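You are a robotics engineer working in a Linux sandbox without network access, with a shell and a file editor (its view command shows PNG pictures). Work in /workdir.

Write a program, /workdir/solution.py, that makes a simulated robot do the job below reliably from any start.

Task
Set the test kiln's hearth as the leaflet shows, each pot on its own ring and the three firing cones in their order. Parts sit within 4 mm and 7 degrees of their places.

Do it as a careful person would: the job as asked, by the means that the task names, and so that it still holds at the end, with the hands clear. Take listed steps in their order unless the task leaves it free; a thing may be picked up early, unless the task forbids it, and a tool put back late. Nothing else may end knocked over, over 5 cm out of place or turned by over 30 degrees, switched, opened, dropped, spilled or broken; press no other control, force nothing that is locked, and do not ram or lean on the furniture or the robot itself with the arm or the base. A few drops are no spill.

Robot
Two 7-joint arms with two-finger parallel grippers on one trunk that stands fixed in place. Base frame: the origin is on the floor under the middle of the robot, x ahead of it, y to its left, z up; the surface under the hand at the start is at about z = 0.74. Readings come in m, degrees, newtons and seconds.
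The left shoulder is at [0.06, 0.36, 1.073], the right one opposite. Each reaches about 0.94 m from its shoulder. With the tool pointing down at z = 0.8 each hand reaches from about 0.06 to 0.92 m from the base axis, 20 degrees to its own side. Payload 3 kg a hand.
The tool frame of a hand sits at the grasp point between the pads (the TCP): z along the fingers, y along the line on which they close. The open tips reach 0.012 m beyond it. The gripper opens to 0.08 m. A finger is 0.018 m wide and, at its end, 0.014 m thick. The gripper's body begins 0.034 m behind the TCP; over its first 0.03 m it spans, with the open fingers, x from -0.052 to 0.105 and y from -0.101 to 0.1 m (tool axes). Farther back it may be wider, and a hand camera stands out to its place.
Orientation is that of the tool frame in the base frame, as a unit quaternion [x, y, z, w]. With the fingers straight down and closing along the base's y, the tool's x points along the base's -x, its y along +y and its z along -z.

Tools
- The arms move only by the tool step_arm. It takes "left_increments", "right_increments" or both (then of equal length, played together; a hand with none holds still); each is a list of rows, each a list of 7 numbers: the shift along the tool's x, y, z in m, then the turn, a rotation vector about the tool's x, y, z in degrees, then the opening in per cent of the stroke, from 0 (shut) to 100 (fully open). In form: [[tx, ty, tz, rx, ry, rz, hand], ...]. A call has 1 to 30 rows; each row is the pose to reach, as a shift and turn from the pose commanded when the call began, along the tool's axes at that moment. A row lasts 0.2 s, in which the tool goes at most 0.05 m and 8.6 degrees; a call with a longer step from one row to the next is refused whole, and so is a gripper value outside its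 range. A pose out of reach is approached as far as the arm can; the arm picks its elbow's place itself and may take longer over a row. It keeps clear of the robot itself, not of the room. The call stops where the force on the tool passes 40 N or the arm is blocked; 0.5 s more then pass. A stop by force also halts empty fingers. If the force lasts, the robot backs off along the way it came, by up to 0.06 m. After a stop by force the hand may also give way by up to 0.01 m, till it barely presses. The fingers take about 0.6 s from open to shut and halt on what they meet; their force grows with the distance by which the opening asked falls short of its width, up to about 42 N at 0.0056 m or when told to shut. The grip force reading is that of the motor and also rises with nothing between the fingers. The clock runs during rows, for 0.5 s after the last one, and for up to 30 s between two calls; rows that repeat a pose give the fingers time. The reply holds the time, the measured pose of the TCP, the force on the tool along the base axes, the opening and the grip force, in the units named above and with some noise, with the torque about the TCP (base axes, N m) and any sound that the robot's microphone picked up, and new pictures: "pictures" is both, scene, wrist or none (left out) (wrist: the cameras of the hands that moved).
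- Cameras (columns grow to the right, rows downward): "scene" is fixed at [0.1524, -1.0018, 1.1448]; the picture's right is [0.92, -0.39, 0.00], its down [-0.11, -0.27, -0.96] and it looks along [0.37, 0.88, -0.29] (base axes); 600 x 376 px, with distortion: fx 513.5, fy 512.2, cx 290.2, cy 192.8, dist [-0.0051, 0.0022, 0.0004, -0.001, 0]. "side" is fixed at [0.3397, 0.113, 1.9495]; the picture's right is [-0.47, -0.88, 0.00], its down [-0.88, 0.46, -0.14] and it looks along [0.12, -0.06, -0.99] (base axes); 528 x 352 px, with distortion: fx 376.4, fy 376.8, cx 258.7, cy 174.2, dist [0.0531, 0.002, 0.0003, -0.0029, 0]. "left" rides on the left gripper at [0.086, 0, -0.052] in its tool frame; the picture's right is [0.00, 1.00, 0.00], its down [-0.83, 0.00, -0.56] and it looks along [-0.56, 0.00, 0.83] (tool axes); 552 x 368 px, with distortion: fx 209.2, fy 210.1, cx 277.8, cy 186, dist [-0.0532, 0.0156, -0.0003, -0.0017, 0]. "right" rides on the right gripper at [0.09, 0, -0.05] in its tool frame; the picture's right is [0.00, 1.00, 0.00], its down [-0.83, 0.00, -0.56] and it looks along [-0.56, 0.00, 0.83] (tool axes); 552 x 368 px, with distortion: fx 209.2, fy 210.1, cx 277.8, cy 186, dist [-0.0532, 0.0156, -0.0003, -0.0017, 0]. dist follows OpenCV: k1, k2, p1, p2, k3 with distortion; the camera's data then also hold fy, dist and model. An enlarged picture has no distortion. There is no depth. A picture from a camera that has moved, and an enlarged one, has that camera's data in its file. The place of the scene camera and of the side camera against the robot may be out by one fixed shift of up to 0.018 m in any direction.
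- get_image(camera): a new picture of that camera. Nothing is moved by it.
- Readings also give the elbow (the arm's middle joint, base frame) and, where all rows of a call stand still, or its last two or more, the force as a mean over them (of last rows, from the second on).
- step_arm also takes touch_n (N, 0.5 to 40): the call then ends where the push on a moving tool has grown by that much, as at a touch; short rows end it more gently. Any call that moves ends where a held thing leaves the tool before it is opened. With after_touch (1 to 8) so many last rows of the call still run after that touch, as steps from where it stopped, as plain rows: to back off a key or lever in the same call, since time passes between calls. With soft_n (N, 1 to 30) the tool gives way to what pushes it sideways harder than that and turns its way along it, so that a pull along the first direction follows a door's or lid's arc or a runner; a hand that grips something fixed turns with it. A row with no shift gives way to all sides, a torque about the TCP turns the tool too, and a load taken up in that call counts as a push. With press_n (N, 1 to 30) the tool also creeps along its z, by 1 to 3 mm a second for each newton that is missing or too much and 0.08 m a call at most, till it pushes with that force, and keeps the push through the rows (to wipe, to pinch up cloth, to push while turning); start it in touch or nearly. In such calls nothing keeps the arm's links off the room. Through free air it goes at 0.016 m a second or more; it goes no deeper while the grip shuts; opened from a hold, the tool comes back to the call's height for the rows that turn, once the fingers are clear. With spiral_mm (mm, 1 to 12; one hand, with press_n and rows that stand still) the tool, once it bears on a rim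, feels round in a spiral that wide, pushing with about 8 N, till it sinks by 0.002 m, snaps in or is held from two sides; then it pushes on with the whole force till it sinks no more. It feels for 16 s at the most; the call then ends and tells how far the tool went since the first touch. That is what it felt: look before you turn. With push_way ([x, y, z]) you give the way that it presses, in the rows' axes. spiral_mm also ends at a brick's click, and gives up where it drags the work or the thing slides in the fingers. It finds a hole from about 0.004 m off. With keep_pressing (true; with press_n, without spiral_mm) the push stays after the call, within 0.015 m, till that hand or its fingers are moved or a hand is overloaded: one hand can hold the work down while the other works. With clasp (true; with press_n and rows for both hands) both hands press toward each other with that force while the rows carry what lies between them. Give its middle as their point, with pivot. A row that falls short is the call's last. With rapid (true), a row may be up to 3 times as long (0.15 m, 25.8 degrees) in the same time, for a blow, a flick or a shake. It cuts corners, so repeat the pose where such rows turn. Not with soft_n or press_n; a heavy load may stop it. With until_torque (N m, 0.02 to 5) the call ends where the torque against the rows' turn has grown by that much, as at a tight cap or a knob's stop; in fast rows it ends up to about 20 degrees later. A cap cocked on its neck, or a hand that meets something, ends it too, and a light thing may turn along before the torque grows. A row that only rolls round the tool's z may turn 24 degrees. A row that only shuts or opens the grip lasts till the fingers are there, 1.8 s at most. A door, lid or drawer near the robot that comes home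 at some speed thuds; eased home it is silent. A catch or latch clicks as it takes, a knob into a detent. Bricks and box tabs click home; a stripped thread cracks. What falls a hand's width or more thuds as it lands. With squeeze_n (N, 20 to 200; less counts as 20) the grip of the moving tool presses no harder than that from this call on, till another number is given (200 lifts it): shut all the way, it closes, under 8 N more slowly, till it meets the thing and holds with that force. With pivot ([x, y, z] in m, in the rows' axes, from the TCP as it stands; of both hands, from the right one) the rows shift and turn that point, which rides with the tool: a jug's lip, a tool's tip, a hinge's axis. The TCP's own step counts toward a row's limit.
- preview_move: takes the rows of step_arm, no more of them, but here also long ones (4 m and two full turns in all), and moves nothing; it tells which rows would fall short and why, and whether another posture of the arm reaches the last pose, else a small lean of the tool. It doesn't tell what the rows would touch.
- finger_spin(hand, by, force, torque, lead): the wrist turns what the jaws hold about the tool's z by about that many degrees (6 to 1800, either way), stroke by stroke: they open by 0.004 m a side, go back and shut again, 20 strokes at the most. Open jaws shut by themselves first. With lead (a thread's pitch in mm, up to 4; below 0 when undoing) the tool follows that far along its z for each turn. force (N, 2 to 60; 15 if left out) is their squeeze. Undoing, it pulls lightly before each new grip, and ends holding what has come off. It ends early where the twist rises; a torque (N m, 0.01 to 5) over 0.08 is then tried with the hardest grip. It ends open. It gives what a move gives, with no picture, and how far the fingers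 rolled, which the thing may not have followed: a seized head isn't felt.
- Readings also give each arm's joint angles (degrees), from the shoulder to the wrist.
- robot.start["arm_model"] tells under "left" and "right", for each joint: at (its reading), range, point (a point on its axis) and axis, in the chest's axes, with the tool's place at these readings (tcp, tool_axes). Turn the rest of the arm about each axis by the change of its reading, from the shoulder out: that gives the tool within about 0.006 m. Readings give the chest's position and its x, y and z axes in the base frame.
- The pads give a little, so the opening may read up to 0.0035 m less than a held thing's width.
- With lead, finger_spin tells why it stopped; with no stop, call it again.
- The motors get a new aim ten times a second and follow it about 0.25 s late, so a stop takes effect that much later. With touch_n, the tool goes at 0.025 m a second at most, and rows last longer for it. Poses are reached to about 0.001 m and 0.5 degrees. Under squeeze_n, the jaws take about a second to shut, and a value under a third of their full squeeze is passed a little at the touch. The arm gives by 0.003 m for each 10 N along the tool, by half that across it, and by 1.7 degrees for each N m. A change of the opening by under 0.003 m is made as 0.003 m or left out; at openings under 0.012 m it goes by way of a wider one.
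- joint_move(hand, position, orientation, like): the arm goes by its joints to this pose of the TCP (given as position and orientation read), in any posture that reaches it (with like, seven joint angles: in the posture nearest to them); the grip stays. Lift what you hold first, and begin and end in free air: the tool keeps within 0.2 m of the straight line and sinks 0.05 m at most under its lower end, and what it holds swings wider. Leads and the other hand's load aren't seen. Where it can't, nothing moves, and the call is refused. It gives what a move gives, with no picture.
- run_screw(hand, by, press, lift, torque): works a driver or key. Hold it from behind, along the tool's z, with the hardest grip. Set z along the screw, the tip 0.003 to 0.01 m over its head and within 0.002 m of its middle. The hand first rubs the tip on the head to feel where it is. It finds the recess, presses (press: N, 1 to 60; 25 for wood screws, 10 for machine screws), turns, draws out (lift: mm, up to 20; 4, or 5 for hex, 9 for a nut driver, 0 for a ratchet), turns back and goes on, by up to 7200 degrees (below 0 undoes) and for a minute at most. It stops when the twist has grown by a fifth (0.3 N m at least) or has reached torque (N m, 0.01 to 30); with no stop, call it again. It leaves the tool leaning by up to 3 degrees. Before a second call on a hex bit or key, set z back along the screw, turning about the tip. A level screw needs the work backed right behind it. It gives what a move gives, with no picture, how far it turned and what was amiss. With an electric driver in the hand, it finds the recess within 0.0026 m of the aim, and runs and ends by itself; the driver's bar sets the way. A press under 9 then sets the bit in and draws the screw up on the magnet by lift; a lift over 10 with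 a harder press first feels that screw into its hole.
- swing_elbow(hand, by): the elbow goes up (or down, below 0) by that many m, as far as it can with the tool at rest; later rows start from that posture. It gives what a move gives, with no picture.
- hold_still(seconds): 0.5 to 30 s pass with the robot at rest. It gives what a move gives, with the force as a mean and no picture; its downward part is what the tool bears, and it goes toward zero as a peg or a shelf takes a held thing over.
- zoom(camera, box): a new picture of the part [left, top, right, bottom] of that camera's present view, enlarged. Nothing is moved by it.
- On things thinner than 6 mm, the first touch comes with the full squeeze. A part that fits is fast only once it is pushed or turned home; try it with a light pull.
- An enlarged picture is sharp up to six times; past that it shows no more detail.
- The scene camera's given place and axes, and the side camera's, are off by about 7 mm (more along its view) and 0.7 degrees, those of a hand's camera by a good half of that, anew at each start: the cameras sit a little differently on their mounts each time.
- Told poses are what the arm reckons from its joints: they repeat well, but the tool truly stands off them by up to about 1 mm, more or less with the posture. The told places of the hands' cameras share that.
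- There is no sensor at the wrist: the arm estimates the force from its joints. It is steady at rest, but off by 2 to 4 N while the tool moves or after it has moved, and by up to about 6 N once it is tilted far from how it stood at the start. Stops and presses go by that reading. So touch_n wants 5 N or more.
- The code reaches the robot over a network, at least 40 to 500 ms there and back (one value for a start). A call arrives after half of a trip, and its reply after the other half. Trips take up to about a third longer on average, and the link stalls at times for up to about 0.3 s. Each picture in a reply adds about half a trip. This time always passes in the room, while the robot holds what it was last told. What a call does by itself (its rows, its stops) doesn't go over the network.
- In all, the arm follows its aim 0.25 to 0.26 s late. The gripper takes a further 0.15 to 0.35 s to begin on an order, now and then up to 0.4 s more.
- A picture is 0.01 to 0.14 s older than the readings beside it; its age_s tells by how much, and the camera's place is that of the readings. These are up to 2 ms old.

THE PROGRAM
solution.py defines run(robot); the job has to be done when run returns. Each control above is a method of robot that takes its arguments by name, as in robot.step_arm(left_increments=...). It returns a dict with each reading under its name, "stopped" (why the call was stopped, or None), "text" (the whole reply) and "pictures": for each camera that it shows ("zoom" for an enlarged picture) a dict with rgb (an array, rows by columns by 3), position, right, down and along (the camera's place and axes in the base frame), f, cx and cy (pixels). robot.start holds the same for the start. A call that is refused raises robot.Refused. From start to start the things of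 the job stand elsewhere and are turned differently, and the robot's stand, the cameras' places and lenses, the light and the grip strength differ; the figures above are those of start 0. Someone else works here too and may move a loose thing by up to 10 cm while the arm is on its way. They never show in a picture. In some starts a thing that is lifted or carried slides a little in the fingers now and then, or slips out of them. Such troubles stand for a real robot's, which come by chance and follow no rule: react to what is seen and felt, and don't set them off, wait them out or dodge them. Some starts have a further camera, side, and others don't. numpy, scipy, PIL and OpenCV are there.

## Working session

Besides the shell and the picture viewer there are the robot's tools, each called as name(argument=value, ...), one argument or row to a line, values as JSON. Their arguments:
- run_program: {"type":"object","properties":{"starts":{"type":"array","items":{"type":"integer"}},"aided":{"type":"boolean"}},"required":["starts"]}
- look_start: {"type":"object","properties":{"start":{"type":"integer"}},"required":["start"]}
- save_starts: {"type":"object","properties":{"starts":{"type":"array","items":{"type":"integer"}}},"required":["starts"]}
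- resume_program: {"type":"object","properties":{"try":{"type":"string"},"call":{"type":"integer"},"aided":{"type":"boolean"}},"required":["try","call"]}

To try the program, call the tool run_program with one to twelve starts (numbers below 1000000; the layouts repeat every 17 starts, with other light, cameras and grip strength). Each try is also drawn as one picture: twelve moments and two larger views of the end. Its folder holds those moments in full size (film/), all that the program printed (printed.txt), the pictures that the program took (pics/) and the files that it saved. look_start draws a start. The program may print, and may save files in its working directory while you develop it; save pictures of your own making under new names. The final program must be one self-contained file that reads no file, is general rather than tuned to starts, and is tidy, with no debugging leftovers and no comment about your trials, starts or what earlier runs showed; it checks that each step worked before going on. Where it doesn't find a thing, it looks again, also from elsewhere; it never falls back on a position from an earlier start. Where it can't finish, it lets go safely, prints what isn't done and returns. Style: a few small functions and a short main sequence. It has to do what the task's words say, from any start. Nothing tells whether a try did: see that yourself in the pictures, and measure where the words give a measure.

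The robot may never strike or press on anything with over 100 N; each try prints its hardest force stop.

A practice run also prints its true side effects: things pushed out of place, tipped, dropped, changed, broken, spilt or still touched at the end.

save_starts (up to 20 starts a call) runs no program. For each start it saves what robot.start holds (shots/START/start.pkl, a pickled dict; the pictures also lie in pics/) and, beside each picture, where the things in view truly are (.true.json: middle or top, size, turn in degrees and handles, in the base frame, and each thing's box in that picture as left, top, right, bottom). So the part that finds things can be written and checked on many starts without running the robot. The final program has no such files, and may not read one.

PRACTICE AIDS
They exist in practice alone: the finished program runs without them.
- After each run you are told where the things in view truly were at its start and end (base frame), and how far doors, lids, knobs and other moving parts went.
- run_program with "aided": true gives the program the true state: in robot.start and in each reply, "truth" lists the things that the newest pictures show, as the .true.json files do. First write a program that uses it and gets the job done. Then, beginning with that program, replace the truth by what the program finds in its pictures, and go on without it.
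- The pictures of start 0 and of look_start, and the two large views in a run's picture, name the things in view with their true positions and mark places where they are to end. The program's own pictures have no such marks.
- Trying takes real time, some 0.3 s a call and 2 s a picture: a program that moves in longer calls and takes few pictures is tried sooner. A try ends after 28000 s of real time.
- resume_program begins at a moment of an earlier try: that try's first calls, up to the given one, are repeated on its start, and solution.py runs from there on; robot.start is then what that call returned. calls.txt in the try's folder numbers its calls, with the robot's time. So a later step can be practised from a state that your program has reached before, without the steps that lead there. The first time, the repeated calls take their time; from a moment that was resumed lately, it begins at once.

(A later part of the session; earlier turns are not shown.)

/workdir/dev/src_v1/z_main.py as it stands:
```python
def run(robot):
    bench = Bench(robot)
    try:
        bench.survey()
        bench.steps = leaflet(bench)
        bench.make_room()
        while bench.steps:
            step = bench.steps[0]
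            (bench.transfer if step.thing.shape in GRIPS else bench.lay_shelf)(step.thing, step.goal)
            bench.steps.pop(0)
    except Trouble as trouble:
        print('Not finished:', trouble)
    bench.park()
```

```bash
cd /workdir && cat src/e_survey.py src/f_work.py
```

```text
# ---------------------------------------------------------------- getting to know the bench

WHOLE_BENCH = (0.27, 0.68)         # how far from the hearth things may stand


def within_reach(arm, pose):
    while arm.stretch(pose) > 0.68:
        pose = pose + 0.01 * (arm.shoulder - pose.at) * (1, 1, 0)
    return pose


def viewpoint(arm, target, distance, swing=0, lean=0):
    """A pose in reach from which the hand's camera faces the target."""
    pose = pointing(target, arm.bearing(target) + swing * arm.sign, lean)
    return within_reach(arm, pose + -pose.axes @ (arm.camera['position'] + distance * arm.camera['along']))


def parking(arm):
    return pointing((0.45, 0.42 * arm.sign, 1.08))


def overview(arm, yaw=0):
    """Poses from which a hand's camera takes in its side of the bench."""
    return [within_reach(arm, pointing((x, y * arm.sign, 1.08), yaw * arm.sign, lean)) for x, y, lean in (
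        (0.50, 0.42, -10), (0.68, 0.40, -15), (0.52, 0.10, -10), (0.66, 0.10, -15))]


def pictures_from(arm, poses, *zoom):
    """Pictures from the poses, after which the hand is parked."""
    views = []
    for pose in poses:
        arm.go(pose)
        views.append(arm.look(*zoom))
    arm.go(arm.pose + max(1.08 - arm.pose.at[2], 0) * UP, parking(arm))
    arm.straighten()
    return views


def first_look(arms, hearth):
    """Each hand in turn pictures its side of the bench and then the hearth from all round."""
    wide, close = [], []
    for arm in arms:
        pictures_from(arm, [])
    for arm in arms:
        wide += pictures_from(arm, overview(arm))
        guesses = search(hearth.moved(Pose(np.array([0.68, 0, BENCH]))), wide[-4:], (0.25, 0.25), cell=0.004)
        if not guesses:
            raise Trouble('the hearth was not found')
        hearth.set(guesses[0][1])
        middle = hearth.spot((0, 0))
        close += pictures_from(arm, [viewpoint(arm, middle, *how) for how in (
            (0.28, 90, 0), (0.26, 40, -20), (0.33, 0, 15), (0.26, -60, -10), (0.28, -130, 0))], middle, 0.11)
    calibrate(arms, wide + close, hearth)
    return wide


def calibrate(arms, views, hearth):
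    """Finds how each camera sits on its hand, and the hearth's place, from the rings in all views."""
    sightings = []
    for view in views:
        seen = hearth.moved(hearth)
        if fit(seen, [view], (20, 20, 14, 0, 0, 3)) > 0.4 and fit(seen, [view], (2, 2, 2, 1, 1, 1)) > 0.6:
            trace = Trace(seen, view, view.clear(), 0.001)
            offsets, strength = trace.peaks()
            sightings.append((trace, offsets, np.sqrt(strength)))
    if any(sum(trace.view.lens is arm.lens for trace, _, _ in sightings) < 4 for arm in arms):
        raise Trouble("the hearth's rings were not seen well enough to calibrate the cameras")

    def misfit(x):
        for k, arm in enumerate(arms):
            arm.lens.mount[:] = x[4 + 9 * k:13 + 9 * k]
        hearth.set(Pose(x[:3], spin(x[3] * UP)))
        priors = np.r_[(x[2] - BENCH) / 0.0001, x[4:] / np.tile(np.repeat([0.006, 0.007, 0.0007], 3), len(arms))]
        return np.concatenate([weight * (trace.shifts(hearth) - offsets) / 0.0013 for trace, offsets, weight in sightings] + [priors])
    x = least_squares(misfit, np.r_[hearth.at, np.radians(hearth.yaw), np.zeros(9 * len(arms))], x_scale=0.001).x
    misfit(least_squares(misfit, x, x_scale=0.001, loss='soft_l1', f_scale=0.6).x)


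def room_heights(views, things):
    """Tall wherever the bench's top is not seen (kiln, leaflet, wall), level in front of it; and its front edge."""
    grid = CORNER + CELL * np.dstack(np.indices(CELLS))
    free = plan_view(views, [view.clear() for view in views], 'bench', grid, BENCH)[0] > 0.6
    free = cv2.morphologyEx(free.astype(np.uint8), cv2.MORPH_OPEN, disc(0.005))
    front = np.argmax(free.sum(1) * CELL > 0.6)
    covered = Relief(0, things).widened[max(MARGINS)] > 0
    tall = cv2.morphologyEx(((free == 0) & ~covered).astype(np.uint8), cv2.MORPH_OPEN, disc(0.03))
    tall[:front + 14] = tall[front + 14]
    return np.where(tall, BENCH + 0.34, BENCH).astype(np.float32), grid[front, 0, 0]


def cone_in(rack, colour, views):
    """The cone of that colour, in the rack's hole where most of that colour stands."""
    def seen(hole):
        points = np.array([[rack.spot(hole, z) for z in (0.025, 0.035, 0.045)]])
        return sum(sample(view.like(colour), view.project(points)).sum() for view in views)
    return Thing(rack.spot(max(RACK_HOLES, key=seen), CONE_FOOT), rack.axes, colour + ' cone', CONE, colour)


# ---------------------------------------------------------------- the bench and what is known of it

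class Bench:
    """The two arms, the things as they were last seen, and the goal of each part in the leaflet's order."""

    def __init__(self, robot):
        self.arms = [Arm(robot, side) for side in SIDES]
        self.hearth = part('hearth', HEARTH, 'brick')
        self.things, self.goals = [self.hearth], {}
        self.room, self.front = BENCH, 0
        self.stops = []            # where an arm has met something

    def others(self, *left_out):
        return [thing for thing in self.things if thing not in left_out]

    def relief(self, *left_out):
        return Relief(self.room, self.others(*left_out))

    def named(self, name):
        return [thing for thing in self.things if thing.name == name]

    def to_do(self):
        return [thing for thing, goal in self.goals.items() if not seated(thing, goal, 1.25)]

    def arm_for(self, thing):
        return self.arms[int(thing.at[1] < self.hearth.at[1])]

    def socket(self, pose):
        """The thing into whose hole this pose goes and that hole, or None."""
        return next(((thing, hole) for thing in self.things for hole in thing.shape.holes
                     if np.linalg.norm((thing.spot(hole) - pose.at)[:2]) < 0.007
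                     and 0.002 < pose.at[2] - thing.at[2] < thing.shape.height), None)

    def park(self):
        for arm in sorted(self.arms, key=lambda arm: -arm.pose.axes[2, 2]):
            if np.linalg.norm(arm.pose.at - parking(arm).at) > 0.01:
                self.travel(arm, parking(arm))
                arm.straighten()

    def travel(self, arm, end, grip=None):
        """Up, across and down, no higher than hand and load need to clear everything."""
        relief, start = self.relief(arm.load), arm.pose
        carried = finger_points(max(arm.opening, grip or 0))
        if arm.load:
            carried = np.r_[carried, start.inverse().world(surface(arm.load))]
        level = max(pose.at[2] + relief.depth(np.r_[arm_points(arm, pose), pose.world(carried)], 0.010) + 0.015
                    for pose in [start] + arm.between(start, end, 0.012))
        above = [pose + max(min(level, 1.12) - pose.at[2], 0) * UP for pose in (start, end)]
        if above[0].at[2] > start.at[2] + 0.002:
            arm.go(above[0], step=0.02)
        arm.go(above[1], end, grip=grip, step=0.03 if arm.load else 0.045)

    def survey(self):
        views = first_look(self.arms, self.hearth)
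        wanted = [part('three-ring shelf', MIDDLE_SHELF, 'white'), part('top shelf', TOP_SHELF, 'white')]
        wanted += [part(colour + ' cup', CUP, colour) for colour in ('yellow', 'red', 'white')]
        wanted += [part(colour + ' bottle', BOTTLE, colour) for colour in ('green', 'blue', 'black')]
        wanted += [part('short prop', SHORT_PROP, 'brown') for _ in PINS] + [part('jar', JAR, 'brown')]
        wanted += [part('tall prop', TALL_PROP, 'tan') for _ in PINS] + [part('lid', LID, 'brown')]
        wanted += [part('rack', RACK, 'tan'), part('cone holder', HOLDER, 'brick')]
        yaws = [-50, 50]
        for thing in wanted:
            while not find(thing, [Pose(self.hearth.at + STAND.height * thing.shelf * UP)], views, WHOLE_BENCH, self.things):
                if not yaws:
                    raise Trouble(f'the {thing.name} was not found')
                yaw = yaws.pop()
                views += [view for arm in self.arms for view in pictures_from(arm, overview(arm, yaw))]
            self.things.append(thing)
        self.things += [Thing(shelf.at - STAND.height * UP, shelf.axes, 'stand', STAND) for shelf in wanted[:2]]
        self.things += [cone_in(*self.named('rack'), colour, views) for colour in CONE_COLOURS]
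        self.room, self.front = room_heights(views, self.things)

    def sight(self, arm, thing, play=None, frame=None):
        """Measures the thing in an enlarged picture. Returns whether it was there."""
        view = arm.look(thing.middle, 0.6 * max(thing.shape.height, 2 * thing.shape.radius) + 0.012)
        seen, known = thing.moved(thing), self.others(thing)
        if fit(seen, [view], play or leeway(thing), known, frame) < 0.62 or view.coloured(seen, 'bench', known) > 0.3:
            return False
        thing.set(seen)
        return True

    def centred(self, arm, pose):
        """The pose itself or, if it goes into a hole, the pose in that hole as it is seen now."""
        if not (pose.upright and self.socket(pose)):
            return pose
        thing, hole = self.socket(pose)
        if not self.sight(arm, thing):
            raise Lost(thing, 'is not where it was')
        return Pose(np.r_[thing.spot(hole)[:2], pose.at[2]], pose.axes)

    def review(self, arm):
        """Sees that the loose things in view still stand where they stood."""
        view = arm.look()
        for thing in self.others(self.hearth):
            if thing.at[2] < BENCH + 0.002 and thing.colour and view.coloured(thing, 'bench', self.others(thing)) > 0.5:
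                raise Lost(thing, 'has been moved')

    def resting(self, thing):
        """The poses in which a thing may have come to rest about its last place: on any top or in a hole, upright or not."""
        near = [other for other in self.others(thing) if other.shape.flat and gaps(thing.at * (1, 1, 0), other) < 0.06]
        if thing.shelf:
            return [Pose(np.r_[thing.at[:2], BENCH + STAND.height])]
        ways = [Pose()] + [thing.shape.on_its_side()] * (thing.shape in FALLEN_GRIPS)
        poses = [way + top * UP for top in {BENCH} | {round(other.spot((0, 0))[2], 3) for other in near} for way in ways]
        if thing.shape is CONE:
            poses += [way + (other.at[2] + CONE_FOOT) * UP for other in near if other.shape.holes
                      for way in (Pose(), turned('y', -24) + 0.004 * UP, turned('y', -36) + 0.005 * UP)]
        return [pose + thing.at * (1, 1, 0) for pose in poses]

    def look_for(self, thing):
        """Finds a thing anew: from several sides of where it was last, then all over the bench."""
        self.park()
        arm, poses, views = self.arm_for(thing), self.resting(thing), []
        riders = {rider: thing.inverse() @ rider for rider in self.things if thing in (self.socket(rider) or ())}
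        known = [other for other in self.others(thing, *riders) if not (thing.shape is CONE and other.shape in (RACK, HOLDER))]
        target = np.r_[thing.at[:2], max(pose.at[2] for pose in poses)]
        rounds = [([(arm, viewpoint(arm, target, 0.24, swing, -10)) for swing in (0, 70, -75, -130)], (0.13, 0.13)),
                  ([(arm, pose) for arm in self.arms for pose in overview(arm) + [parking(arm)]], (0.4, 0.9))]
        for stations, span in rounds:
            relief = self.relief()
            for arm, pose in stations:
                self.travel(arm, pose + max(relief.depth(arm_points(arm, pose), 0.016) + 0.06, 0) * UP, grip=WIDE_OPEN)
                views.append(arm.look())
            if find(thing, poses, views, span, known):
                for rider, seat in riders.items():
                    rider.set(thing @ seat)
                return
        raise Trouble(f'the {thing.name} was not found again')

    def inspect(self, parts):
        """Measures the parts of one level once more, from a second side where one is hidden."""
        target = self.hearth.spot((0, 0), min(thing.middle[2] for thing in parts) - BENCH)
        for arm in self.arms[::-1]:
            if parts:
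                self.park()
                self.travel(arm, viewpoint(arm, target, 0.24, 0, -10), grip=WIDE_OPEN)
                parts = [thing for thing in parts if not self.sight(arm, thing)]
        for thing in parts:
            self.look_for(thing)
```

```bash
cd /workdir && cat src/g_parts.py src/z_main.py dev/rec.py dev/sum.py dev/resume.py
```

```text
# ---------------------------------------------------------------- handling the small parts

class NoWay(Trouble):
    """No grasp has room."""

    def __init__(self, thing):
        super().__init__(f'no way was found to take the {thing.name} to its place')


def seated(thing, goal, slack=1.0):
    twist = wrap(thing.yaw - goal.yaw, thing.shape.period) if thing.shape.period else 0
    return thing.upright and np.linalg.norm(thing.at - goal.at) < 0.0028 * slack and abs(twist) < 4.5 * slack


def over(thing, tool, gap):
    """The tool drawn back along the thing, or up off a fallen one, till the finger tips are that far clear of it."""
    way = UP if thing.fallen else thing.axes[:, 2]
    return tool + ((thing.points @ way).max() - (tool.world(finger_points(0.02)) @ way).min() + gap) * way


def choose(bench, thing, goal):
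    """The best plan that the arm can carry out and that keeps away from where it has met something."""
    for plan in plans(bench.arms, bench.relief(thing), thing, goal)[:8]:
        ends = thing @ plan.pick, goal @ plan.place
        met = any(stop.arm is plan.arm and np.linalg.norm((stop.pose.at - end.at)[:2]) < 0.05
                  and np.trace(stop.pose.axes.T @ end.axes) > 2.9 for stop in bench.stops for end in ends)
        if not met and plan.arm.can_reach(ends[0] + 0.1 * UP, ends[0], ends[1] + 0.04 * UP, ends[1]):
            return plan
    raise NoWay(thing)


def take(bench, plan, thing):
    arm, grip = plan.arm, plan.grip
    above = over(thing, thing @ plan.pick, 0.02)
    bench.travel(arm, above + max(BENCH + 0.16 - above.at[2], 0) * UP, grip=grip.width + grip.spare)
    bench.review(arm)
    arm.go(above, step=0.025)
    thing.set(bench.centred(arm, thing))
    if not bench.sight(arm, thing, (1.5, 1.5, 0, 0, 0, 3) if thing.upright and bench.socket(thing) else None):
        raise Lost(thing, 'is not where it was')
    tool = thing @ plan.pick
    across, clear = tool.axes[:, 1], over(thing, tool, 0.004)
    for shift in (0, 0.0015, -0.0015):
        arm.go(clear + shift * across, step=0.008)
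        arm.go(tool + shift * across, step=0.005, touch_n=7)
        if arm.pose.at[2] < tool.at[2] + 0.003:
            break
    else:
        raise Lost(thing, 'was in the way of the fingers')
    arm.set_grip(0, squeeze_n=20 if thing.shape is CONE else 200)
    if abs(arm.opening - grip.width) > 0.004:
        arm.set_grip(grip.width + grip.spare)
        raise Lost(thing, 'was missed by the fingers')
    thing.set(thing + (arm.pose.at - tool.at) @ across * across)
    arm.load = thing


def feel_held(bench, plan):
    """Measures how the load sits in the fingers; from the side the camera can't tell."""
    thing = plan.arm.load
    if plan.pick.axes[2, 2] < -0.6:
        bench.sight(plan.arm, thing, (6, 2, 8, 2, 8, 5 * bool(thing.shape.period)), plan.arm.pose)


def put(bench, plan, goal):
    """Sets the load down on the goal and lets go. Returns whether it sits there."""
    arm, grip, thing = plan.arm, plan.grip, plan.arm.load
    turning, on_bench = plan.place @ plan.pick.inverse(), goal.at[2] < BENCH + 0.002
    engages = 0 if on_bench else ENGAGES.get(thing.shape, 0)
    topples = thing.shape is CONE or on_bench      # it is let go only once it bears; a shelf would tip under that push

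    def tool(height):
        return goal @ turning @ thing.inverse() @ arm.pose + height * UP
    bench.travel(arm, tool(engages + 0.014))
    goal = bench.centred(arm, goal)
    feel_held(bench, plan)
    for shift in [(0, 0), (0, 0), *0.0018 * compass(4), *0.003 * compass(6)]:
        arm.settle(tool(engages + 0.003) + np.r_[shift, 0] * bool(engages), 0.0005 if thing.shape is CONE else 0.001)
        arm.go(arm.pose + (goal.at[2] - thing.at[2] + (-0.003 if topples else 0.0005)) * UP, step=0.0012, touch_n=6)
        if thing.at[2] < goal.at[2] + 0.004 or on_bench:
            break
        arm.go(arm.pose + 0.014 * UP, step=0.005)
        feel_held(bench, plan)
    else:
        raise Trouble(f'the {thing.name} would not go into its place')
    arm.set_grip(grip.width + min(grip.spare, 0.012))
    thing.set(goal @ turning)
    arm.go(over(thing, arm.pose, 0.02), step=0.008)
    if not bench.sight(arm, thing):
        raise Lost(thing, 'is not where it was put')
    return seated(thing, goal)


def transfer(bench, thing, goal):
    """Takes the thing to the goal, or back to where it stood if that fails. Returns whether it sits on the goal."""
    plan = choose(bench, thing, goal)
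    take(bench, plan, thing)
    origin = Pose(thing.at, thing.axes)
    try:
        return put(bench, plan, goal)
    finally:
        if plan.arm.load:
            put(bench, replace(plan, place=plan.pick), origin)


# ---------------------------------------------------------------- handling the shelves

def lay_shelf(bench, shelf, goal):
    """Levers the shelf off its stand and lays it on the props, or back on its stand if that fails."""
    arm = bench.arm_for(shelf)
    bench.travel(arm, viewpoint(arm, shelf.middle, 0.27, 0, -10), grip=WIDE_OPEN)
    bench.review(arm)
    if not bench.sight(arm, shelf, (6, 6, 0, 0, 0, 4)):
        raise Lost(shelf, 'is not where it was')
    ways = shelf_plans(arm, bench.room, bench.others(shelf), shelf, goal)
    if not ways:
        raise NoWay(shelf)
    plan = ways[min(sum(stop.arm is arm for stop in bench.stops), len(ways) - 1)]
    path, origin = levering(shelf, plan), Pose(shelf.at, shelf.axes)
    take_shelf(bench, plan, shelf, path)
    try:
        return put_shelf(bench, plan, goal)
    finally:
        if arm.load:
            bench.travel(arm, path[-1][0])
            ease_off(arm, path[::-1])
            shelf.set(origin)


def take_shelf(bench, plan, shelf, path):
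    arm = plan.arm
    bench.travel(arm, path[0][0] + 0.06 * UP, grip=path[0][1])
    arm.go(path[0][0], step=0.02)
    for pose, opening in path[1:]:
        arm.go(pose, grip=opening, step=0.005)
    arm.go(arm.pose + -0.004 * UP, grip=0, squeeze_n=200)
    arm.set_grip(0)
    if abs(arm.opening - shelf.shape.height) > 0.003:
        ease_off(arm, path[::-1])
        raise Lost(shelf, 'was missed by the fingers')
    outward = arm.sign * shelf.axes[:, 1]
    shelf.set(arm.pose @ plan.hold.inverse())
    arm.load = shelf
    arm.go(arm.pose + (0.035 * UP + 0.012 * outward), step=0.008)


def ease_off(arm, path):
    """Opens the fingers little by little and draws them off a shelf."""
    for opening in np.arange(0.013, path[0][1], 0.006):
        arm.set_grip(opening)
    for pose, opening in path:
        arm.go(pose, grip=opening, step=0.008)


def put_shelf(bench, plan, goal):
    """Lowers the held shelf over the pins while the other hand's camera watches it."""
    arm, shelf = plan.arm, plan.arm.load
    watcher = next(other for other in bench.arms if other is not arm)

    def tool(height):
        return landing(goal, arm.sign) @ shelf.inverse() @ arm.pose + height * UP
    bench.travel(arm, tool(0.04))
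    bench.travel(watcher, viewpoint(watcher, shelf.middle, 0.27, 0, -10), grip=WIDE_OPEN)
    for shift in [(0, 0), (0, 0), *0.002 * compass(4)]:
        for play in ((12, 12, 8, 3, 3, 6), (4, 4, 3, 1, 1, 2)):
            if not bench.sight(watcher, shelf, play):
                raise Trouble(f'the {shelf.name} was not seen in the hand')
            arm.go(tool(0.025) + np.r_[shift, 0], step=0.005)
        arm.go(tool(0.001) + np.r_[shift, 0], step=0.0015, touch_n=7)
        if shelf.at[2] < goal.at[2] + 0.01:
            break
        arm.go(tool(0.028), step=0.005)
    else:
        raise Trouble(f'the {shelf.name} would not go over the pins')
    ease_off(arm, leaving(goal, replace(plan, hold=shelf.inverse() @ arm.pose)))
    shelf.set(goal)
    if not (bench.sight(watcher, shelf, (5, 5, 5, 2, 2, 3)) and seated(shelf, goal)):
        raise Trouble(f'the {shelf.name} does not lie on its props')
    return True


# ---------------------------------------------------------------- the job

def bring(bench, thing, goal):
    """Brings the thing to the goal, seeing to whatever is moved, dropped or in the way meanwhile."""
    for _ in range(8):
        try:
            bench.park()
            if thing.fallen:
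                transfer(bench, thing, free_spot(bench, thing, bench.others(thing)))
            elif (lay_shelf if thing.shelf else transfer)(bench, thing, goal):
                return
        except Lost as loss:
            print(loss)
            bench.look_for(loss.thing)
        except Blocked as stop:
            print(stop)
            bench.stops.append(stop)
        except NoWay:
            if not clear_around(bench, thing):
                raise
    raise Trouble(f'the {thing.name} would not sit in its place')


def free_spot(bench, thing, later, lanes=np.zeros((1, 3)), worst=np.inf):
    """A spot on the bench, out of the lanes, from which the thing can go to its goal when the bench is as in later."""
    now, then = bench.relief(thing), Relief(bench.room, later)
    places = itertools.product(np.arange(bench.front + thing.shape.radius + 0.02, 1, 0.02), np.arange(-0.6, 0.61, 0.02))
    spots = [Pose(np.array([x, bench.hearth.at[1] + y, BENCH]), turn('z', 37 * k)) for k, (x, y) in enumerate(places)]
    spots.sort(key=lambda spot: np.linalg.norm(spot.at - thing.at))
    around = np.c_[np.r_[compass(8) / 2, compass(24)] * (thing.shape.radius + 0.012), np.full(32, 0.001)]
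    free = (spot for spot in spots if max(now.depth(spot.world(around), 0.016), then.depth(spot.world(around), 0.016)) < 0
            and gaps(lanes, thing.moved(spot)).min() > 0.025)
    found = []
    for k, spot in enumerate(itertools.islice(free, 0, 600, 5)):
        there = plans(bench.arms, now, thing, spot)
        onward = there and plans(bench.arms, then, thing.moved(spot), bench.goals[thing])
        if onward and onward[0].cost < worst:
            found.append((there[0].cost + onward[0].cost + 10 * np.linalg.norm(spot.at - thing.at), spot))
        if found and k >= 30:
            break
    if not found:
        raise NoWay(thing)
    return min(found, key=lambda way: way[0])[1]


def clear_around(bench, thing):
    """Moves the nearest loose part away from the thing. Returns whether there was one."""
    reach = thing.shape.radius + 0.09
    near = [other for other in bench.to_do() if other is not thing and not other.shelf and not bench.socket(other)
            and np.linalg.norm((other.middle - thing.middle)[:2]) < reach + 0.02]
    for other in sorted(near, key=lambda other: np.linalg.norm(other.middle - thing.middle)):
        zone = np.c_[thing.middle[:2] + np.concatenate([share * reach * compass(24) for share in (0.3, 0.65, 1)]), np.zeros(72)]
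        with suppress(NoWay):
            bring(bench, other, free_spot(bench, other, bench.others(other), zone))
            return True
    return False


def make_room(bench):
    """Looks ahead through the steps and sets aside what a shelf would hit or the stack would shut in."""
    parts, futures, lanes = bench.to_do(), [], []
    loose = [thing for thing in parts if thing.upright and not thing.shelf and not bench.socket(thing)]
    for k, thing in enumerate(parts):
        futures.append(bench.others(*parts[:k + 1]) + [earlier.moved(bench.goals[earlier]) for earlier in parts[:k]])
        if thing.shelf:
            fixed = [other for other in futures[k] if other not in loose]
            lanes += [(k, plan.lane) for plan in shelf_plans(bench.arm_for(thing), bench.room, fixed, thing, bench.goals[thing])[:1]]
    for k, thing in enumerate(parts):
        if thing in loose:
            ahead = np.concatenate([lane for when, lane in lanes if when < k] + [np.zeros((1, 3))])
            ways = plans(bench.arms, Relief(bench.room, futures[k]), thing, bench.goals[thing])
            cost = ways[0].cost if ways and gaps(ahead, thing).min() > 0.012 else np.inf
            if cost > 9:
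                with suppress(NoWay):
                    bring(bench, thing, free_spot(bench, thing, futures[k], ahead, cost - 2))


def leaflet(bench):
    """The parts in the leaflet's order, each with its place."""
    first = HEARTH.height
    second = first + 0.088 + MIDDLE_SHELF.height
    third = second + 0.060 + TOP_SHELF.height
    steps = [('tall prop', first, PINS), ('black bottle', first, [BACK_RING]), ('green bottle', first, [LEFT_RING]),
             ('blue bottle', first, [RIGHT_RING]), ('three-ring shelf', second - MIDDLE_SHELF.height, [(0, 0)]),
             ('short prop', second, PINS), ('red cup', second, [BACK_RING]), ('white cup', second, [LEFT_RING]),
             ('yellow cup', second, [RIGHT_RING]), ('top shelf', third - TOP_SHELF.height, [(0, 0)]),
             ('cone holder', third, [HOLDER_FRAME]), ('jar', third, [JAR_RING]), ('lid', third + JAR.height - ENGAGES[LID], [JAR_RING])]
    steps += [(colour + ' cone', third + CONE_FOOT, [np.add(HOLDER_FRAME, hole)]) for colour, hole in zip(CONE_COLOURS, CONE_HOLES)]
    return {thing: Pose(bench.hearth.spot(place, level), bench.hearth.axes) for name, level, places in steps
            for thing, place in zip(sorted(bench.named(name), key=lambda thing: thing.at[1]), places)}


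def set_level(bench, parts):
    """Sets the parts that stand on one level, looks them over and sets again what is off."""
    make_room(bench)
    for _ in range(3):
        for thing in parts:
            if thing in bench.to_do():
                bring(bench, thing, bench.goals[thing])
        bench.inspect([thing for thing in parts if not thing.shelf])
        if not set(parts) & set(bench.to_do()):
            return
    raise Trouble('a level would not stay as it was set')


def run(robot):
    bench = Bench(robot)
    try:
        bench.survey()
        bench.goals = leaflet(bench)
        parts = list(bench.goals)
        middle, top = (k for k, thing in enumerate(parts) if thing.shelf)
        for level in (parts[:middle], parts[middle:top], parts[top:]):
            set_level(bench, level)
    except (Trouble, robot.Refused) as trouble:
        print(f'Stopped because {trouble}. Not set:', ', '.join(thing.name for thing in bench.to_do()) or 'all parts')
    with suppress(Trouble, robot.Refused):
        bench.park()


# ---- dev instrumentation
import pickle, time, traceback, os
LOG = []; TRUTH = {}; OUT = open('trace.txt', 'w'); CALLS = [0]; JOINTS = open('joints.txt', 'w')
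def note(*a):
    print(CALLS[0], *a, file=OUT, flush=True)
def r1(x): return np.round(np.array(x) * 1000, 1).tolist()
class Spy:
    def __init__(s, r): s.r = r; s.start = r.start; s.Refused = r.Refused
    def __getattr__(s, n):
        def f(**kw):
            CALLS[0] += 1
            out = getattr(s.r, n)(**kw)
            if out.get('truth'): TRUTH['now'] = out['truth']
            if n == 'preview_move' and 'short' in out['text']: note('   preview:', out['text'][:200])
            if n == 'step_arm':
                h = 'left' if 'left_increments' in kw else 'right'
                if out['stopped']: note('   STOP', out['stopped'][:90], out[h + '_position'], out[h + '_force'], out[h + '_opening'])
                snd = {k: v for k, v in out.items() if 'sound' in k or 'hear' in k}
                if snd: note('   SOUND', snd)
                print(CALLS[0], h, out[h + '_position'], [round(a) for a in out[h + '_joint angles']], out[h + '_elbow'], out[h + '_force'], out[h + '_opening'], file=JOINTS, flush=True)
                TRUTH['elbow'] = max(TRUTH.get('elbow', 0), out['left_elbow'][1])
            return out
        return f
def true_of(thing):
    key = {'three-ring shelf': 'three', 'top shelf': 'top kiln', 'tall prop': 'tall', 'short prop': 'short', 'jar': 'brown', 'lid': 'salt jar lid'}.get(thing.name, thing.name.split()[0])
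    c = [t for t in TRUTH.get('now', []) if t['name'].startswith(key) and thing.name.split()[-1] in t['name']]
    return min(c, key=lambda t: np.linalg.norm(t['centre'] - thing.middle)) if c else None
_look = Arm.look
def _logged(self, at=None, radius=None):
    v = _look(self, at, radius)
    LOG.append(dict(call=CALLS[0], hand=self.side, pose=(self.pose.at, self.pose.axes), opening=self.opening, pic=v.picture, truth=TRUTH.get('now')))
    return v
Arm.look = _logged
_fit = fit
def fit(thing, views, play, known=(), frame=None):
    before = thing.moved(thing); share = _fit(thing, views, play, known, frame)
    if len(views) == 1 and LOG and views[0].picture is LOG[-1]['pic'] and 'dist' not in views[0].picture and thing.name != 'hearth':
        LOG[-1].setdefault('fits', []).append(dict(name=thing.name, before=(before.at, before.axes), after=(thing.at, thing.axes), play=play, share=share, frame=frame and (frame.at, frame.axes), known=[(t.name, t.at, t.axes) for t in known]))
        t = true_of(thing)
        note('  fit', thing.name, 'held' if play[2] else '', 'share %.2f' % share, 'moved', r1(thing.at - before.at), 'tilt %.1f' % np.degrees(np.arccos(min(1, thing.axes[2, 2]))), 'dyaw %.1f' % wrap(thing.yaw - before.yaw), 'z %.4f' % thing.at[2],
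             ('err', r1(thing.middle - t['centre']), t['tilt'], round(wrap(thing.yaw - t['yaw'], 90)) if thing.shape.period else '') if t else '')
    return share
_move = Arm.go
def _moved(self, *stops, **kw):
    _move(self, *stops, **kw); st = self.reading['stopped']
    e = self.pose.at - stops[-1].at; a = np.degrees(Rotation.from_matrix(self.pose.axes.T @ stops[-1].axes).magnitude())
    if not st and (np.linalg.norm(e) > 0.0045 or a > 1.5): note('   OFF', self.side, r1(e), round(a, 1), 'at', np.round(stops[-1].at, 3), 'stretch %.3f' % self.stretch(stops[-1]), self.reading[self.side + '_joint angles'])
Arm.go = _moved
_grip = Arm.set_grip
def _gripped(self, opening, **kw):
    _grip(self, opening, **kw)
    if opening == 0: note('  shut', self.opening, self.reading[self.side + '_finger_force'], self.reading[self.side + '_force'])
Arm.set_grip = _gripped
_settle = Arm.settle
def _settled(self, pose, within):
    c = CALLS[0]; _settle(self, pose, within); note('  settle', CALLS[0] - c, r1(self.pose.at - pose.at))
Arm.settle = _settled
def _wrap(name, text, after=None):
    f = getattr(Bench, name, None) or globals()[name]
    def g(self, *a, **k):
        note(name, text(self, *a))
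        try: r = f(self, *a, **k)
        except Trouble as e:
            note('  !!', type(e).__name__, e); raise
        if after: note('  ->', name, after(self, r, *a))
        return r
    if hasattr(Bench, name): setattr(Bench, name, g)
    else: globals()[name] = g
def _state(b):
    return dict(things=[(t.name, t.at, t.axes) for t in b.things], mounts={a.side: a.lens.mount.copy() for a in b.arms}, steps=[(b.things.index(t), g.at, g.axes) for t, g in b.goals.items()], front=b.front)
STATES = {}
def _start(b, t, g, *a):
    STATES[CALLS[0]] = _state(b); return '%s %s -> %s' % (t.name, np.round(t.at, 3), r1(g.at - b.hearth.at))
def _found(b, r, t):
    tr = true_of(t); return '%s middle %s upright %s axis %s' % (t.name, np.round(t.middle, 3), t.upright, np.round(t.axes[:, 2], 2)) + (' err %s tilt %s' % (r1(t.middle - tr['centre']), tr['tilt']) if tr else '')
_wrap('bring', _start)
_wrap('take', lambda b, p, t: '%s cost %.1f tips %d pick %s place %s' % (p.arm.side, p.cost, 1000 * p.grip.tips, np.round(p.arm.unwound(t @ p.pick)[3:]), np.round(np.degrees(np.arctan2(-p.place.axes[1, 0], -p.place.axes[0, 0])))))
_wrap('take_shelf', lambda b, p, t, *a: '%s cost %.1f hold %s %s' % (p.arm.side, p.cost, r1(p.hold.at), np.round(p.hold.axes[:, 2], 2)))
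_wrap('look_for', lambda b, t: t.name, _found); _wrap('free_spot', lambda b, t, *a: t.name, lambda b, r, *a: np.round(r.at, 3)); _wrap('inspect', lambda b, p: ''); _wrap('clear_around', lambda b, t: t.name)
_init = Bench.__init__
def _inited(self, robot):
    _init(self, robot); TRUTH['bench'] = self
Bench.__init__ = _inited
_run = run
def run(robot):
    t0 = time.time()
    try: _run(Spy(robot))
    except Exception: print(traceback.format_exc()[-900:])
    b = TRUTH['bench']
    note('end', 'elbow y', TRUTH.get('elbow'), 'hearth', b.hearth.at, 'cpu', round(time.process_time()), 'real', round(time.time() - t0))
    pickle.dump(dict(log=LOG, mounts={a.side: a.lens.mount for a in b.arms}, hearth=(b.hearth.at, b.hearth.axes), states=STATES, room=np.asarray(b.room) > 0.9), open('log.pkl', 'wb'))
import sys,glob,re
# short digest of traces: only what is unusual
for d in sorted(glob.glob('/workdir/runs/%s_start*'%sys.argv[1]),key=lambda d:int(d.split('start')[1])):
    print('==',d.split('/')[-1],open(d+'/printed.txt').read().strip().replace('\n',' | ')[:600])
    cur=''
    for l in open(d+'/trace.txt'):
        l=l.strip(); w=l.split()
        if w[1] in('bring',): cur=l[:34]
        show=any(k in l for k in ('!!','OFF','SOUND','free_spot','clear_around','look_for',' end ')) or ('STOP' in l)
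        m=re.search(r'share ([\d.]+) moved \[(.*?)\] tilt ([\d.]+) dyaw ([-\d.]+)',l)
        if m:
            mv=max(abs(float(x)) for x in m.group(2).split(','))
            show=float(m.group(1))<0.78 or mv>3 or (float(m.group(3))>2.5 and 'shelf' not in l) or abs(float(m.group(4)))>4
            e=re.search(r"'err', \[(.*?)\]",l)
            if e and max(abs(float(x)) for x in e.group(1).split(','))>2.2: show=True
        m=re.search(r'cost ([\d.]+)',l)
        if m and float(m.group(1))>8: show=True
        if show: print('  ',re.sub(r'\s+',' ',l).replace('stopped in row','row').replace('the force on the tool changed by as much as was asked; the','touch')[:175])

# ---- dev: go on from a saved state
def restore(bench, rundir, call):
    D = pickle.load(open('/workdir/runs/' + rundir + '/log.pkl', 'rb')); S = D['states'][call]
    K = {'hearth':(HEARTH,'brick'),'three-ring shelf':(MIDDLE_SHELF,'white'),'top shelf':(TOP_SHELF,'white'),'short prop':(SHORT_PROP,'brown'),'tall prop':(TALL_PROP,'tan'),'jar':(JAR,'brown'),'lid':(LID,'brown'),'rack':(RACK,'tan'),'cone holder':(HOLDER,'brick'),'stand':(STAND,'')}
    bench.things = [Thing(at, ax, n, *(K.get(n) or ({'cup':CUP,'bottle':BOTTLE,'cone':CONE}[n.split()[1]], n.split()[0]))) for n, at, ax in S['things']]
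    bench.hearth = bench.things[0]; bench.front = S['front']
    bench.room = np.where(D['room'], BENCH + 0.34, BENCH).astype(np.float32)
    for a in bench.arms:
        a.lens.mount[:] = S['mounts'][a.side]
        first = next(l for l in D['log'] if l['hand'] == a.side)
        View(first['pic'], a.lens, []).like('bench')
    bench.goals = {bench.things[k]: Pose(at, ax) for k, at, ax in S['steps']}
def resumed(rundir, call):
    def survey(self): restore(self, rundir, call)
    Bench.survey = survey
    globals()['leaflet'] = lambda bench: bench.goals
    _i = Arm.__init__
    def init(self, robot, side):
        S0 = pickle.load(open('/workdir/shots/0/start.pkl', 'rb')); L = pickle.load(open('/workdir/runs/' + rundir + '/log.pkl', 'rb'))['log']
        robot.start.setdefault('arm_model', S0['arm_model']); robot.start.setdefault('chest position', S0['chest position'])
        robot.start['pictures'] = dict(robot.start.get('pictures') or {}, **robot.get_image(camera=side)['pictures'])
        _i(self, robot, side); self.grip = self.opening
    Arm.__init__ = init
```

run_program(
  starts=[4,9,12,15],
  aided=true,
)

```text
start 4: the program ran to its end; ended at 947 s after 466 calls; force stops 0; side effects: none; picture: runs/021_start4/film.png
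truly, at the start (base frame, m): tall kiln prop middle [0.755, 0.066, 0.793], turned -152.0 degrees; tall kiln prop middle [0.451, 0.187, 0.793], turned 166.0 degrees; tall kiln prop middle [0.498, 0.11, 0.793], turned 68.0 degrees; green bud bottle middle [0.623, -0.499, 0.778], turned 94.0 degrees; black bud bottle middle [0.538, -0.452, 0.778], turned -69.0 degrees; blue bud bottle middle [0.457, -0.442, 0.778], turned 171.0 degrees; three-ring kiln shelf middle [0.651, 0.301, 0.779], turned -95.0 degrees; short kiln prop middle [0.416, 0.323, 0.779], turned -119.0 degrees; short kiln prop middle [0.556, 0.134, 0.779], turned 176.0 degrees; short kiln prop middle [0.525, 0.338, 0.779], turned 70.0 degrees; white sake cup middle [0.486, -0.339, 0.763], turned -87.0 degrees; red sake cup middle [0.521, -0.196, 0.763], turned -69.0 degrees; yellow sake cup middle [0.398, -0.306, 0.763], turned -154.0 degrees; top kiln shelf middle [0.652, -0.249, 0.779], turned -92.0 degrees; brown salt jar middle [0.74, -0.516, 0.759], turned -118.0 degrees; salt jar lid middle [0.431, -0.228, 0.753], turned 99.0 degrees
truly, at the end (base frame, m): tall kiln prop middle [0.695, -0.078, 0.833], turned -153.0 degrees; tall kiln prop middle [0.576, -0.001, 0.833], turned 166.0 degrees; tall kiln prop middle [0.695, 0.077, 0.834], turned 98.0 degrees; green bud bottle middle [0.591, 0.064, 0.818], turned 89.0 degrees; black bud bottle middle [0.681, 0.0, 0.818], turned 0.0 degrees; blue bud bottle middle [0.59, -0.063, 0.818], turned 90.0 degrees; three-ring kiln shelf middle [0.635, 0.001, 0.872], turned -90.0 degrees; short kiln prop middle [0.695, 0.078, 0.915], turned -150.0 degrees; short kiln prop middle [0.695, -0.08, 0.915], turned -169.0 degrees; short kiln prop middle [0.575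, -0.001, 0.915], turned 40.0 degrees; white sake cup middle [0.592, 0.064, 0.899], turned -87.0 degrees; red sake cup middle [0.68, 0.001, 0.899], turned 32.0 degrees; yellow sake cup middle [0.59, -0.063, 0.899], turned -64.0 degrees; top kiln shelf middle [0.635, -0.001, 0.94], turned -90.0 degrees; brown salt jar middle [0.613, 0.05, 0.963], turned -72.0 degrees; salt jar lid middle [0.613, 0.05, 0.988], turned 114.0 degrees

start 9: the program ran to its end; ended at 888 s after 503 calls; force stops 0; side effects: none; picture: runs/021_start9/film.png
truly, at the start (base frame, m): tall kiln prop middle [0.762, 0.086, 0.793], turned -127.0 degrees; tall kiln prop middle [0.497, 0.144, 0.793], turned -128.0 degrees; tall kiln prop middle [0.468, 0.215, 0.793], turned 175.0 degrees; green bud bottle middle [0.668, -0.428, 0.778], turned -104.0 degrees; black bud bottle middle [0.526, -0.41, 0.778], turned -116.0 degrees; blue bud bottle middle [0.432, -0.389, 0.778], turned 40.0 degrees; three-ring kiln shelf middle [0.712, 0.27, 0.779], turned -72.0 degrees; short kiln prop middle [0.511, 0.304, 0.779], turned 169.0 degrees; short kiln prop middle [0.516, 0.032, 0.779], turned 7.0 degrees; short kiln prop middle [0.421, 0.347, 0.779], turned -51.0 degrees; white sake cup middle [0.507, -0.531, 0.763], turned 167.0 degrees; red sake cup middle [0.516, -0.186, 0.763], turned 24.0 degrees; yellow sake cup middle [0.512, -0.3, 0.763], turned 30.0 degrees; top kiln shelf middle [0.673, -0.258, 0.779], turned -93.0 degrees; brown salt jar middle [0.762, -0.454, 0.759], turned -71.0 degrees; salt jar lid middle [0.839, -0.097, 0.753], turned 116.0 degrees
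truly, at the end (base frame, m): tall kiln prop middle [0.695, -0.078, 0.833], turned -143.0 degrees; tall kiln prop middle [0.695, 0.078, 0.834], turned -98.0 degrees; tall kiln prop middle [0.575, 0.0, 0.833], turned 160.0 degrees; green bud bottle middle [0.591, 0.064, 0.818], turned -89.0 degrees; black bud bottle middle [0.681, 0.0, 0.818], turned -89.0 degrees; blue bud bottle middle [0.591, -0.063, 0.818], turned -90.0 degrees; three-ring kiln shelf middle [0.635, 0.0, 0.872], turned -90.0 degrees; short kiln prop middle [0.695, 0.078, 0.915], turned 154.0 degrees; short kiln prop middle [0.694, -0.078, 0.915], turned 67.0 degrees; short kiln prop middle [0.575, 0.0, 0.915], turned -81.0 degrees; white sake cup middle [0.591, 0.064, 0.899], turned -178.0 degrees; red sake cup middle [0.68, 0.0, 0.899], turned 144.0 degrees; yellow sake cup middle [0.59, -0.064, 0.899], turned 105.0 degrees; top kiln shelf middle [0.635, 0.0, 0.94], turned -90.0 degrees; brown salt jar middle [0.613, 0.051, 0.963], turned -11.0 degrees; salt jar lid middle [0.614, 0.051, 0.988], turned 86.0 degrees

start 12: the program ran to its end; ended at 1019 s after 503 calls; force stops 0; side effects: none; picture: runs/021_start12/film.png
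truly, at the start (base frame, m): tall kiln prop middle [0.461, 0.078, 0.793], turned -109.0 degrees; tall kiln prop middle [0.563, 0.213, 0.793], turned 91.0 degrees; tall kiln prop middle [0.57, 0.316, 0.793], turned 74.0 degrees; green bud bottle middle [0.871, -0.068, 0.778], turned -101.0 degrees; black bud bottle middle [0.796, -0.441, 0.778], turned -118.0 degrees; blue bud bottle middle [0.577, -0.186, 0.778], turned -74.0 degrees; three-ring kiln shelf middle [0.795, 0.221, 0.779], turned -90.0 degrees; short kiln prop middle [0.55, 0.428, 0.779], turned 180.0 degrees; short kiln prop middle [0.504, 0.333, 0.779], turned 70.0 degrees; short kiln prop middle [0.491, 0.273, 0.779], turned 20.0 degrees; white sake cup middle [0.584, -0.376, 0.763], turned 88.0 degrees; red sake cup middle [0.499, -0.234, 0.763], turned 72.0 degrees; yellow sake cup middle [0.578, -0.265, 0.763], turned -90.0 degrees; top kiln shelf middle [0.709, -0.253, 0.779], turned -89.0 degrees; brown salt jar middle [0.683, -0.472, 0.759], turned 7.0 degrees; salt jar lid middle [0.505, -0.365, 0.753], turned 152.0 degrees
truly, at the end (base frame, m): tall kiln prop middle [0.745, -0.078, 0.833], turned -138.0 degrees; tall kiln prop middle [0.745, 0.078, 0.833], turned 91.0 degrees; tall kiln prop middle [0.625, 0.0, 0.833], turned 44.0 degrees; green bud bottle middle [0.641, 0.064, 0.818], turned -180.0 degrees; black bud bottle middle [0.731, 0.0, 0.818], turned -89.0 degrees; blue bud bottle middle [0.641, -0.064, 0.818], turned 180.0 degrees; three-ring kiln shelf middle [0.684, 0.0, 0.872], turned -90.0 degrees; short kiln prop middle [0.625, 0.0, 0.915], turned 135.0 degrees; short kiln prop middle [0.745, 0.078, 0.915], turned 70.0 degrees; short kiln prop middle [0.745, -0.078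, 0.915], turned -25.0 degrees; white sake cup middle [0.642, 0.064, 0.899], turned 88.0 degrees; red sake cup middle [0.731, 0.0, 0.899], turned 102.0 degrees; yellow sake cup middle [0.64, -0.064, 0.899], turned 16.0 degrees; top kiln shelf middle [0.686, 0.0, 0.94], turned -90.0 degrees; brown salt jar middle [0.663, 0.051, 0.963], turned 51.0 degrees; salt jar lid middle [0.663, 0.051, 0.988], turned -177.0 degrees

start 15: the program ran to its end; ended at 911 s after 488 calls; force stops 0; side effects: none; picture: runs/021_start15/film.png
truly, at the start (base frame, m): tall kiln prop middle [0.783, 0.11, 0.793], turned -9.0 degrees; tall kiln prop middle [0.804, 0.209, 0.793], turned 130.0 degrees; tall kiln prop middle [0.588, 0.418, 0.793], turned 172.0 degrees; green bud bottle middle [0.434, -0.202, 0.778], turned -164.0 degrees; black bud bottle middle [0.522, -0.414, 0.778], turned -65.0 degrees; blue bud bottle middle [0.521, -0.227, 0.778], turned -109.0 degrees; three-ring kiln shelf middle [0.669, 0.283, 0.779], turned -90.0 degrees; short kiln prop middle [0.498, 0.19, 0.779], turned -1.0 degrees; short kiln prop middle [0.437, 0.203, 0.779], turned 51.0 degrees; short kiln prop middle [0.473, 0.281, 0.779], turned -158.0 degrees; white sake cup middle [0.439, -0.47, 0.763], turned 2.0 degrees; red sake cup middle [0.426, -0.272, 0.763], turned -162.0 degrees; yellow sake cup middle [0.521, -0.157, 0.763], turned -175.0 degrees; top kiln shelf middle [0.712, -0.305, 0.779], turned -91.0 degrees; brown salt jar middle [0.674, -0.543, 0.759], turned 87.0 degrees; salt jar lid middle [0.513, -0.328, 0.753], turned -27.0 degrees
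truly, at the end (base frame, m): tall kiln prop middle [0.695, -0.078, 0.833], turned -99.0 degrees; tall kiln prop middle [0.695, 0.078, 0.834], turned 85.0 degrees; tall kiln prop middle [0.576, 0.0, 0.833], turned 141.0 degrees; green bud bottle middle [0.591, 0.063, 0.818], turned -179.0 degrees; black bud bottle middle [0.682, 0.0, 0.818], turned -89.0 degrees; blue bud bottle middle [0.59, -0.063, 0.818], turned 180.0 degrees; three-ring kiln shelf middle [0.637, 0.0, 0.872], turned -90.0 degrees; short kiln prop middle [0.695, -0.077, 0.915], turned -32.0 degrees; short kiln prop middle [0.695, 0.078, 0.915], turned 50.0 degrees; short kiln prop middle [0.575, 0.0, 0.915], turned -173.0 degrees; white sake cup middle [0.592, 0.064, 0.899], turned 16.0 degrees; red sake cup middle [0.681, -0.001, 0.899], turned -157.0 degrees; yellow sake cup middle [0.591, -0.064, 0.899], turned -129.0 degrees; top kiln shelf middle [0.634, 0.0, 0.94], turned -90.0 degrees; brown salt jar middle [0.614, 0.05, 0.963], turned 132.0 degrees; salt jar lid middle [0.614, 0.05, 0.988], turned 3.0 degrees
the short prop slipped from the fingers
```

```bash
cd /workdir && python3 dev/sum.py 021
```

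```text
== 021_start4 
   148 fit blue bottle held share 0.99 moved [2.1, -2.1, 0.8] tilt 3.2 dyaw -0.2 z 0.7950 ('err', [-1.7, 0.7, 0.9], 1, 0)
   207 fit short prop held share 0.97 moved [-0.8, 0.9, 1.6] tilt 0.4 dyaw 0.2 z 0.9022 ('err', [-0.2, 2.8, 1.6], 0, '')
   244 STOP row 13 (left hand): touch [0.5763, -0.0008, 0.9259] [-1.3, -3.6, -0.5] 0.03
   411 STOP row 18 (right hand): touch [0.6363, -0.0159, 0.9906] [1.0, 1.4, 3.1] 0.0082
   432 STOP row 17 (right hand): touch [0.6361, -0.0398, 0.9906] [0.6, 0.8, 2.6] 0.0082
   456 fit green cone share 0.76 moved [-0.0, 0.5, 0.0] tilt 0.0 dyaw 4.4 z 0.9490
   462 fit lid share 0.77 moved [-0.1, 0.7, 0.0] tilt 0.0 dyaw 0.0 z 0.9750 ('err', [-0.7, -0.0, 0.0], 0, '')
   466 end elbow y 0.4772 hearth [6.34303858e-01 1.31494185e-04 7.40010806e-01] cpu 49 real 739
== 021_start9 
   47 free_spot lid
   47 -> free_spot [ 0.44 -0.199 0.74 ]
   61 STOP row 6 (right hand): touch [0.4402, -0.1985, 0.7685] [-0.7, 1.0, 2.4] 0.0133
   375 fit cone holder held share 0.99 moved [-0.6, -0.4, -3.9] tilt 0.5 dyaw -0.3 z 0.9529
   436 fit pink cone share 0.83 moved [-0.4, 3.1, 0.0] tilt 0.0 dyaw -0.6 z 0.9490
   453 STOP row 17 (right hand): touch [0.636, -0.014, 0.9885] [-1.8, 0.0, 0.1] 0.0084
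   472 STOP row 17 (right hand): touch [0.6361, -0.0393, 0.9883] [-1.6, -1.0, -0.3] 0.0084
   491 STOP row 18 (right hand): touch [0.6364, -0.0648, 0.9884] [-1.9, 0.3, 0.2] 0.0084
   503 end elbow y 0.4891 hearth [0.63408102 0.00078083 0.74000707] cpu 55 real 711
== 021_start12 
   48 free_spot jar
   48 -> free_spot [ 0.654 -0.5 0.74 ]
   61 STOP row 7 (right hand): touch [0.6533, -0.5006, 0.7643] [-1.1, -0.5, 1.8] 0.0472
   197 fit three-ring shelf held share 0.99 moved [0.1, 3.7, -0.2] tilt 3.9 dyaw 0.2 z 0.9133 ('err', [-0.9, 0.8, -0.7], 4, 0)
   431 fit pink cone share 0.84 moved [-3.1, -1.6, 0.0] tilt 0.0 dyaw -3.7 z 0.9490
   448 STOP row 17 (right hand): touch [0.6859, -0.0142, 0.9888] [0.7, 0.4, 1.9] 0.0084
   470 STOP row 18 (right hand): touch [0.6862, -0.04, 0.9879] [0.4, -0.8, 2.7] 0.0084
   490 STOP row 17 (right hand): touch [0.6845, -0.0665, 0.9886] [-1.2, 0.2, 2.4] 0.0084
   500 fit pink cone share 0.77 moved [0.8, -0.8, 0.0] tilt 0.0 dyaw -1.3 z 0.9490
   502 fit green cone share 0.76 moved [-0.3, -0.9, 0.0] tilt 0.0 dyaw -1.7 z 0.9490
   503 end elbow y 0.4749 hearth [6.84638351e-01 2.87114777e-04 7.40013933e-01] cpu 59 real 776
== 021_start15 the short prop slipped from the fingers
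   150 fit blue bottle held share 0.99 moved [-0.3, -1.1, 0.3] tilt 2.6 dyaw 0.1 z 0.7935 ('err', [0.3, 1.1, 0.5], 1, 0)
   207 STOP row 4 (left hand): the held thing left the tool; the commanded pose is now the [0.4994, 0.1906, 0.8592] [0.8, 0.6, -0.8] 0.0
   207 look_for short prop
   218 -> look_for short prop middle [0.499 0.191 0.779] upright True axis [0. 0. 1.] err [0.1, 0.4, 0.3] tilt 0
   369 take left cost 9.2 tips 9 pick [ -2. -8. -15.] place -90.0
   437 STOP row 17 (right hand): touch [0.6362, -0.0134, 0.9907] [0.0, -0.3, 0.5] 0.008
   488 end elbow y 0.4819 hearth [6.35232070e-01 4.77048029e-04 7.40013250e-01] cpu 50 real 719
```

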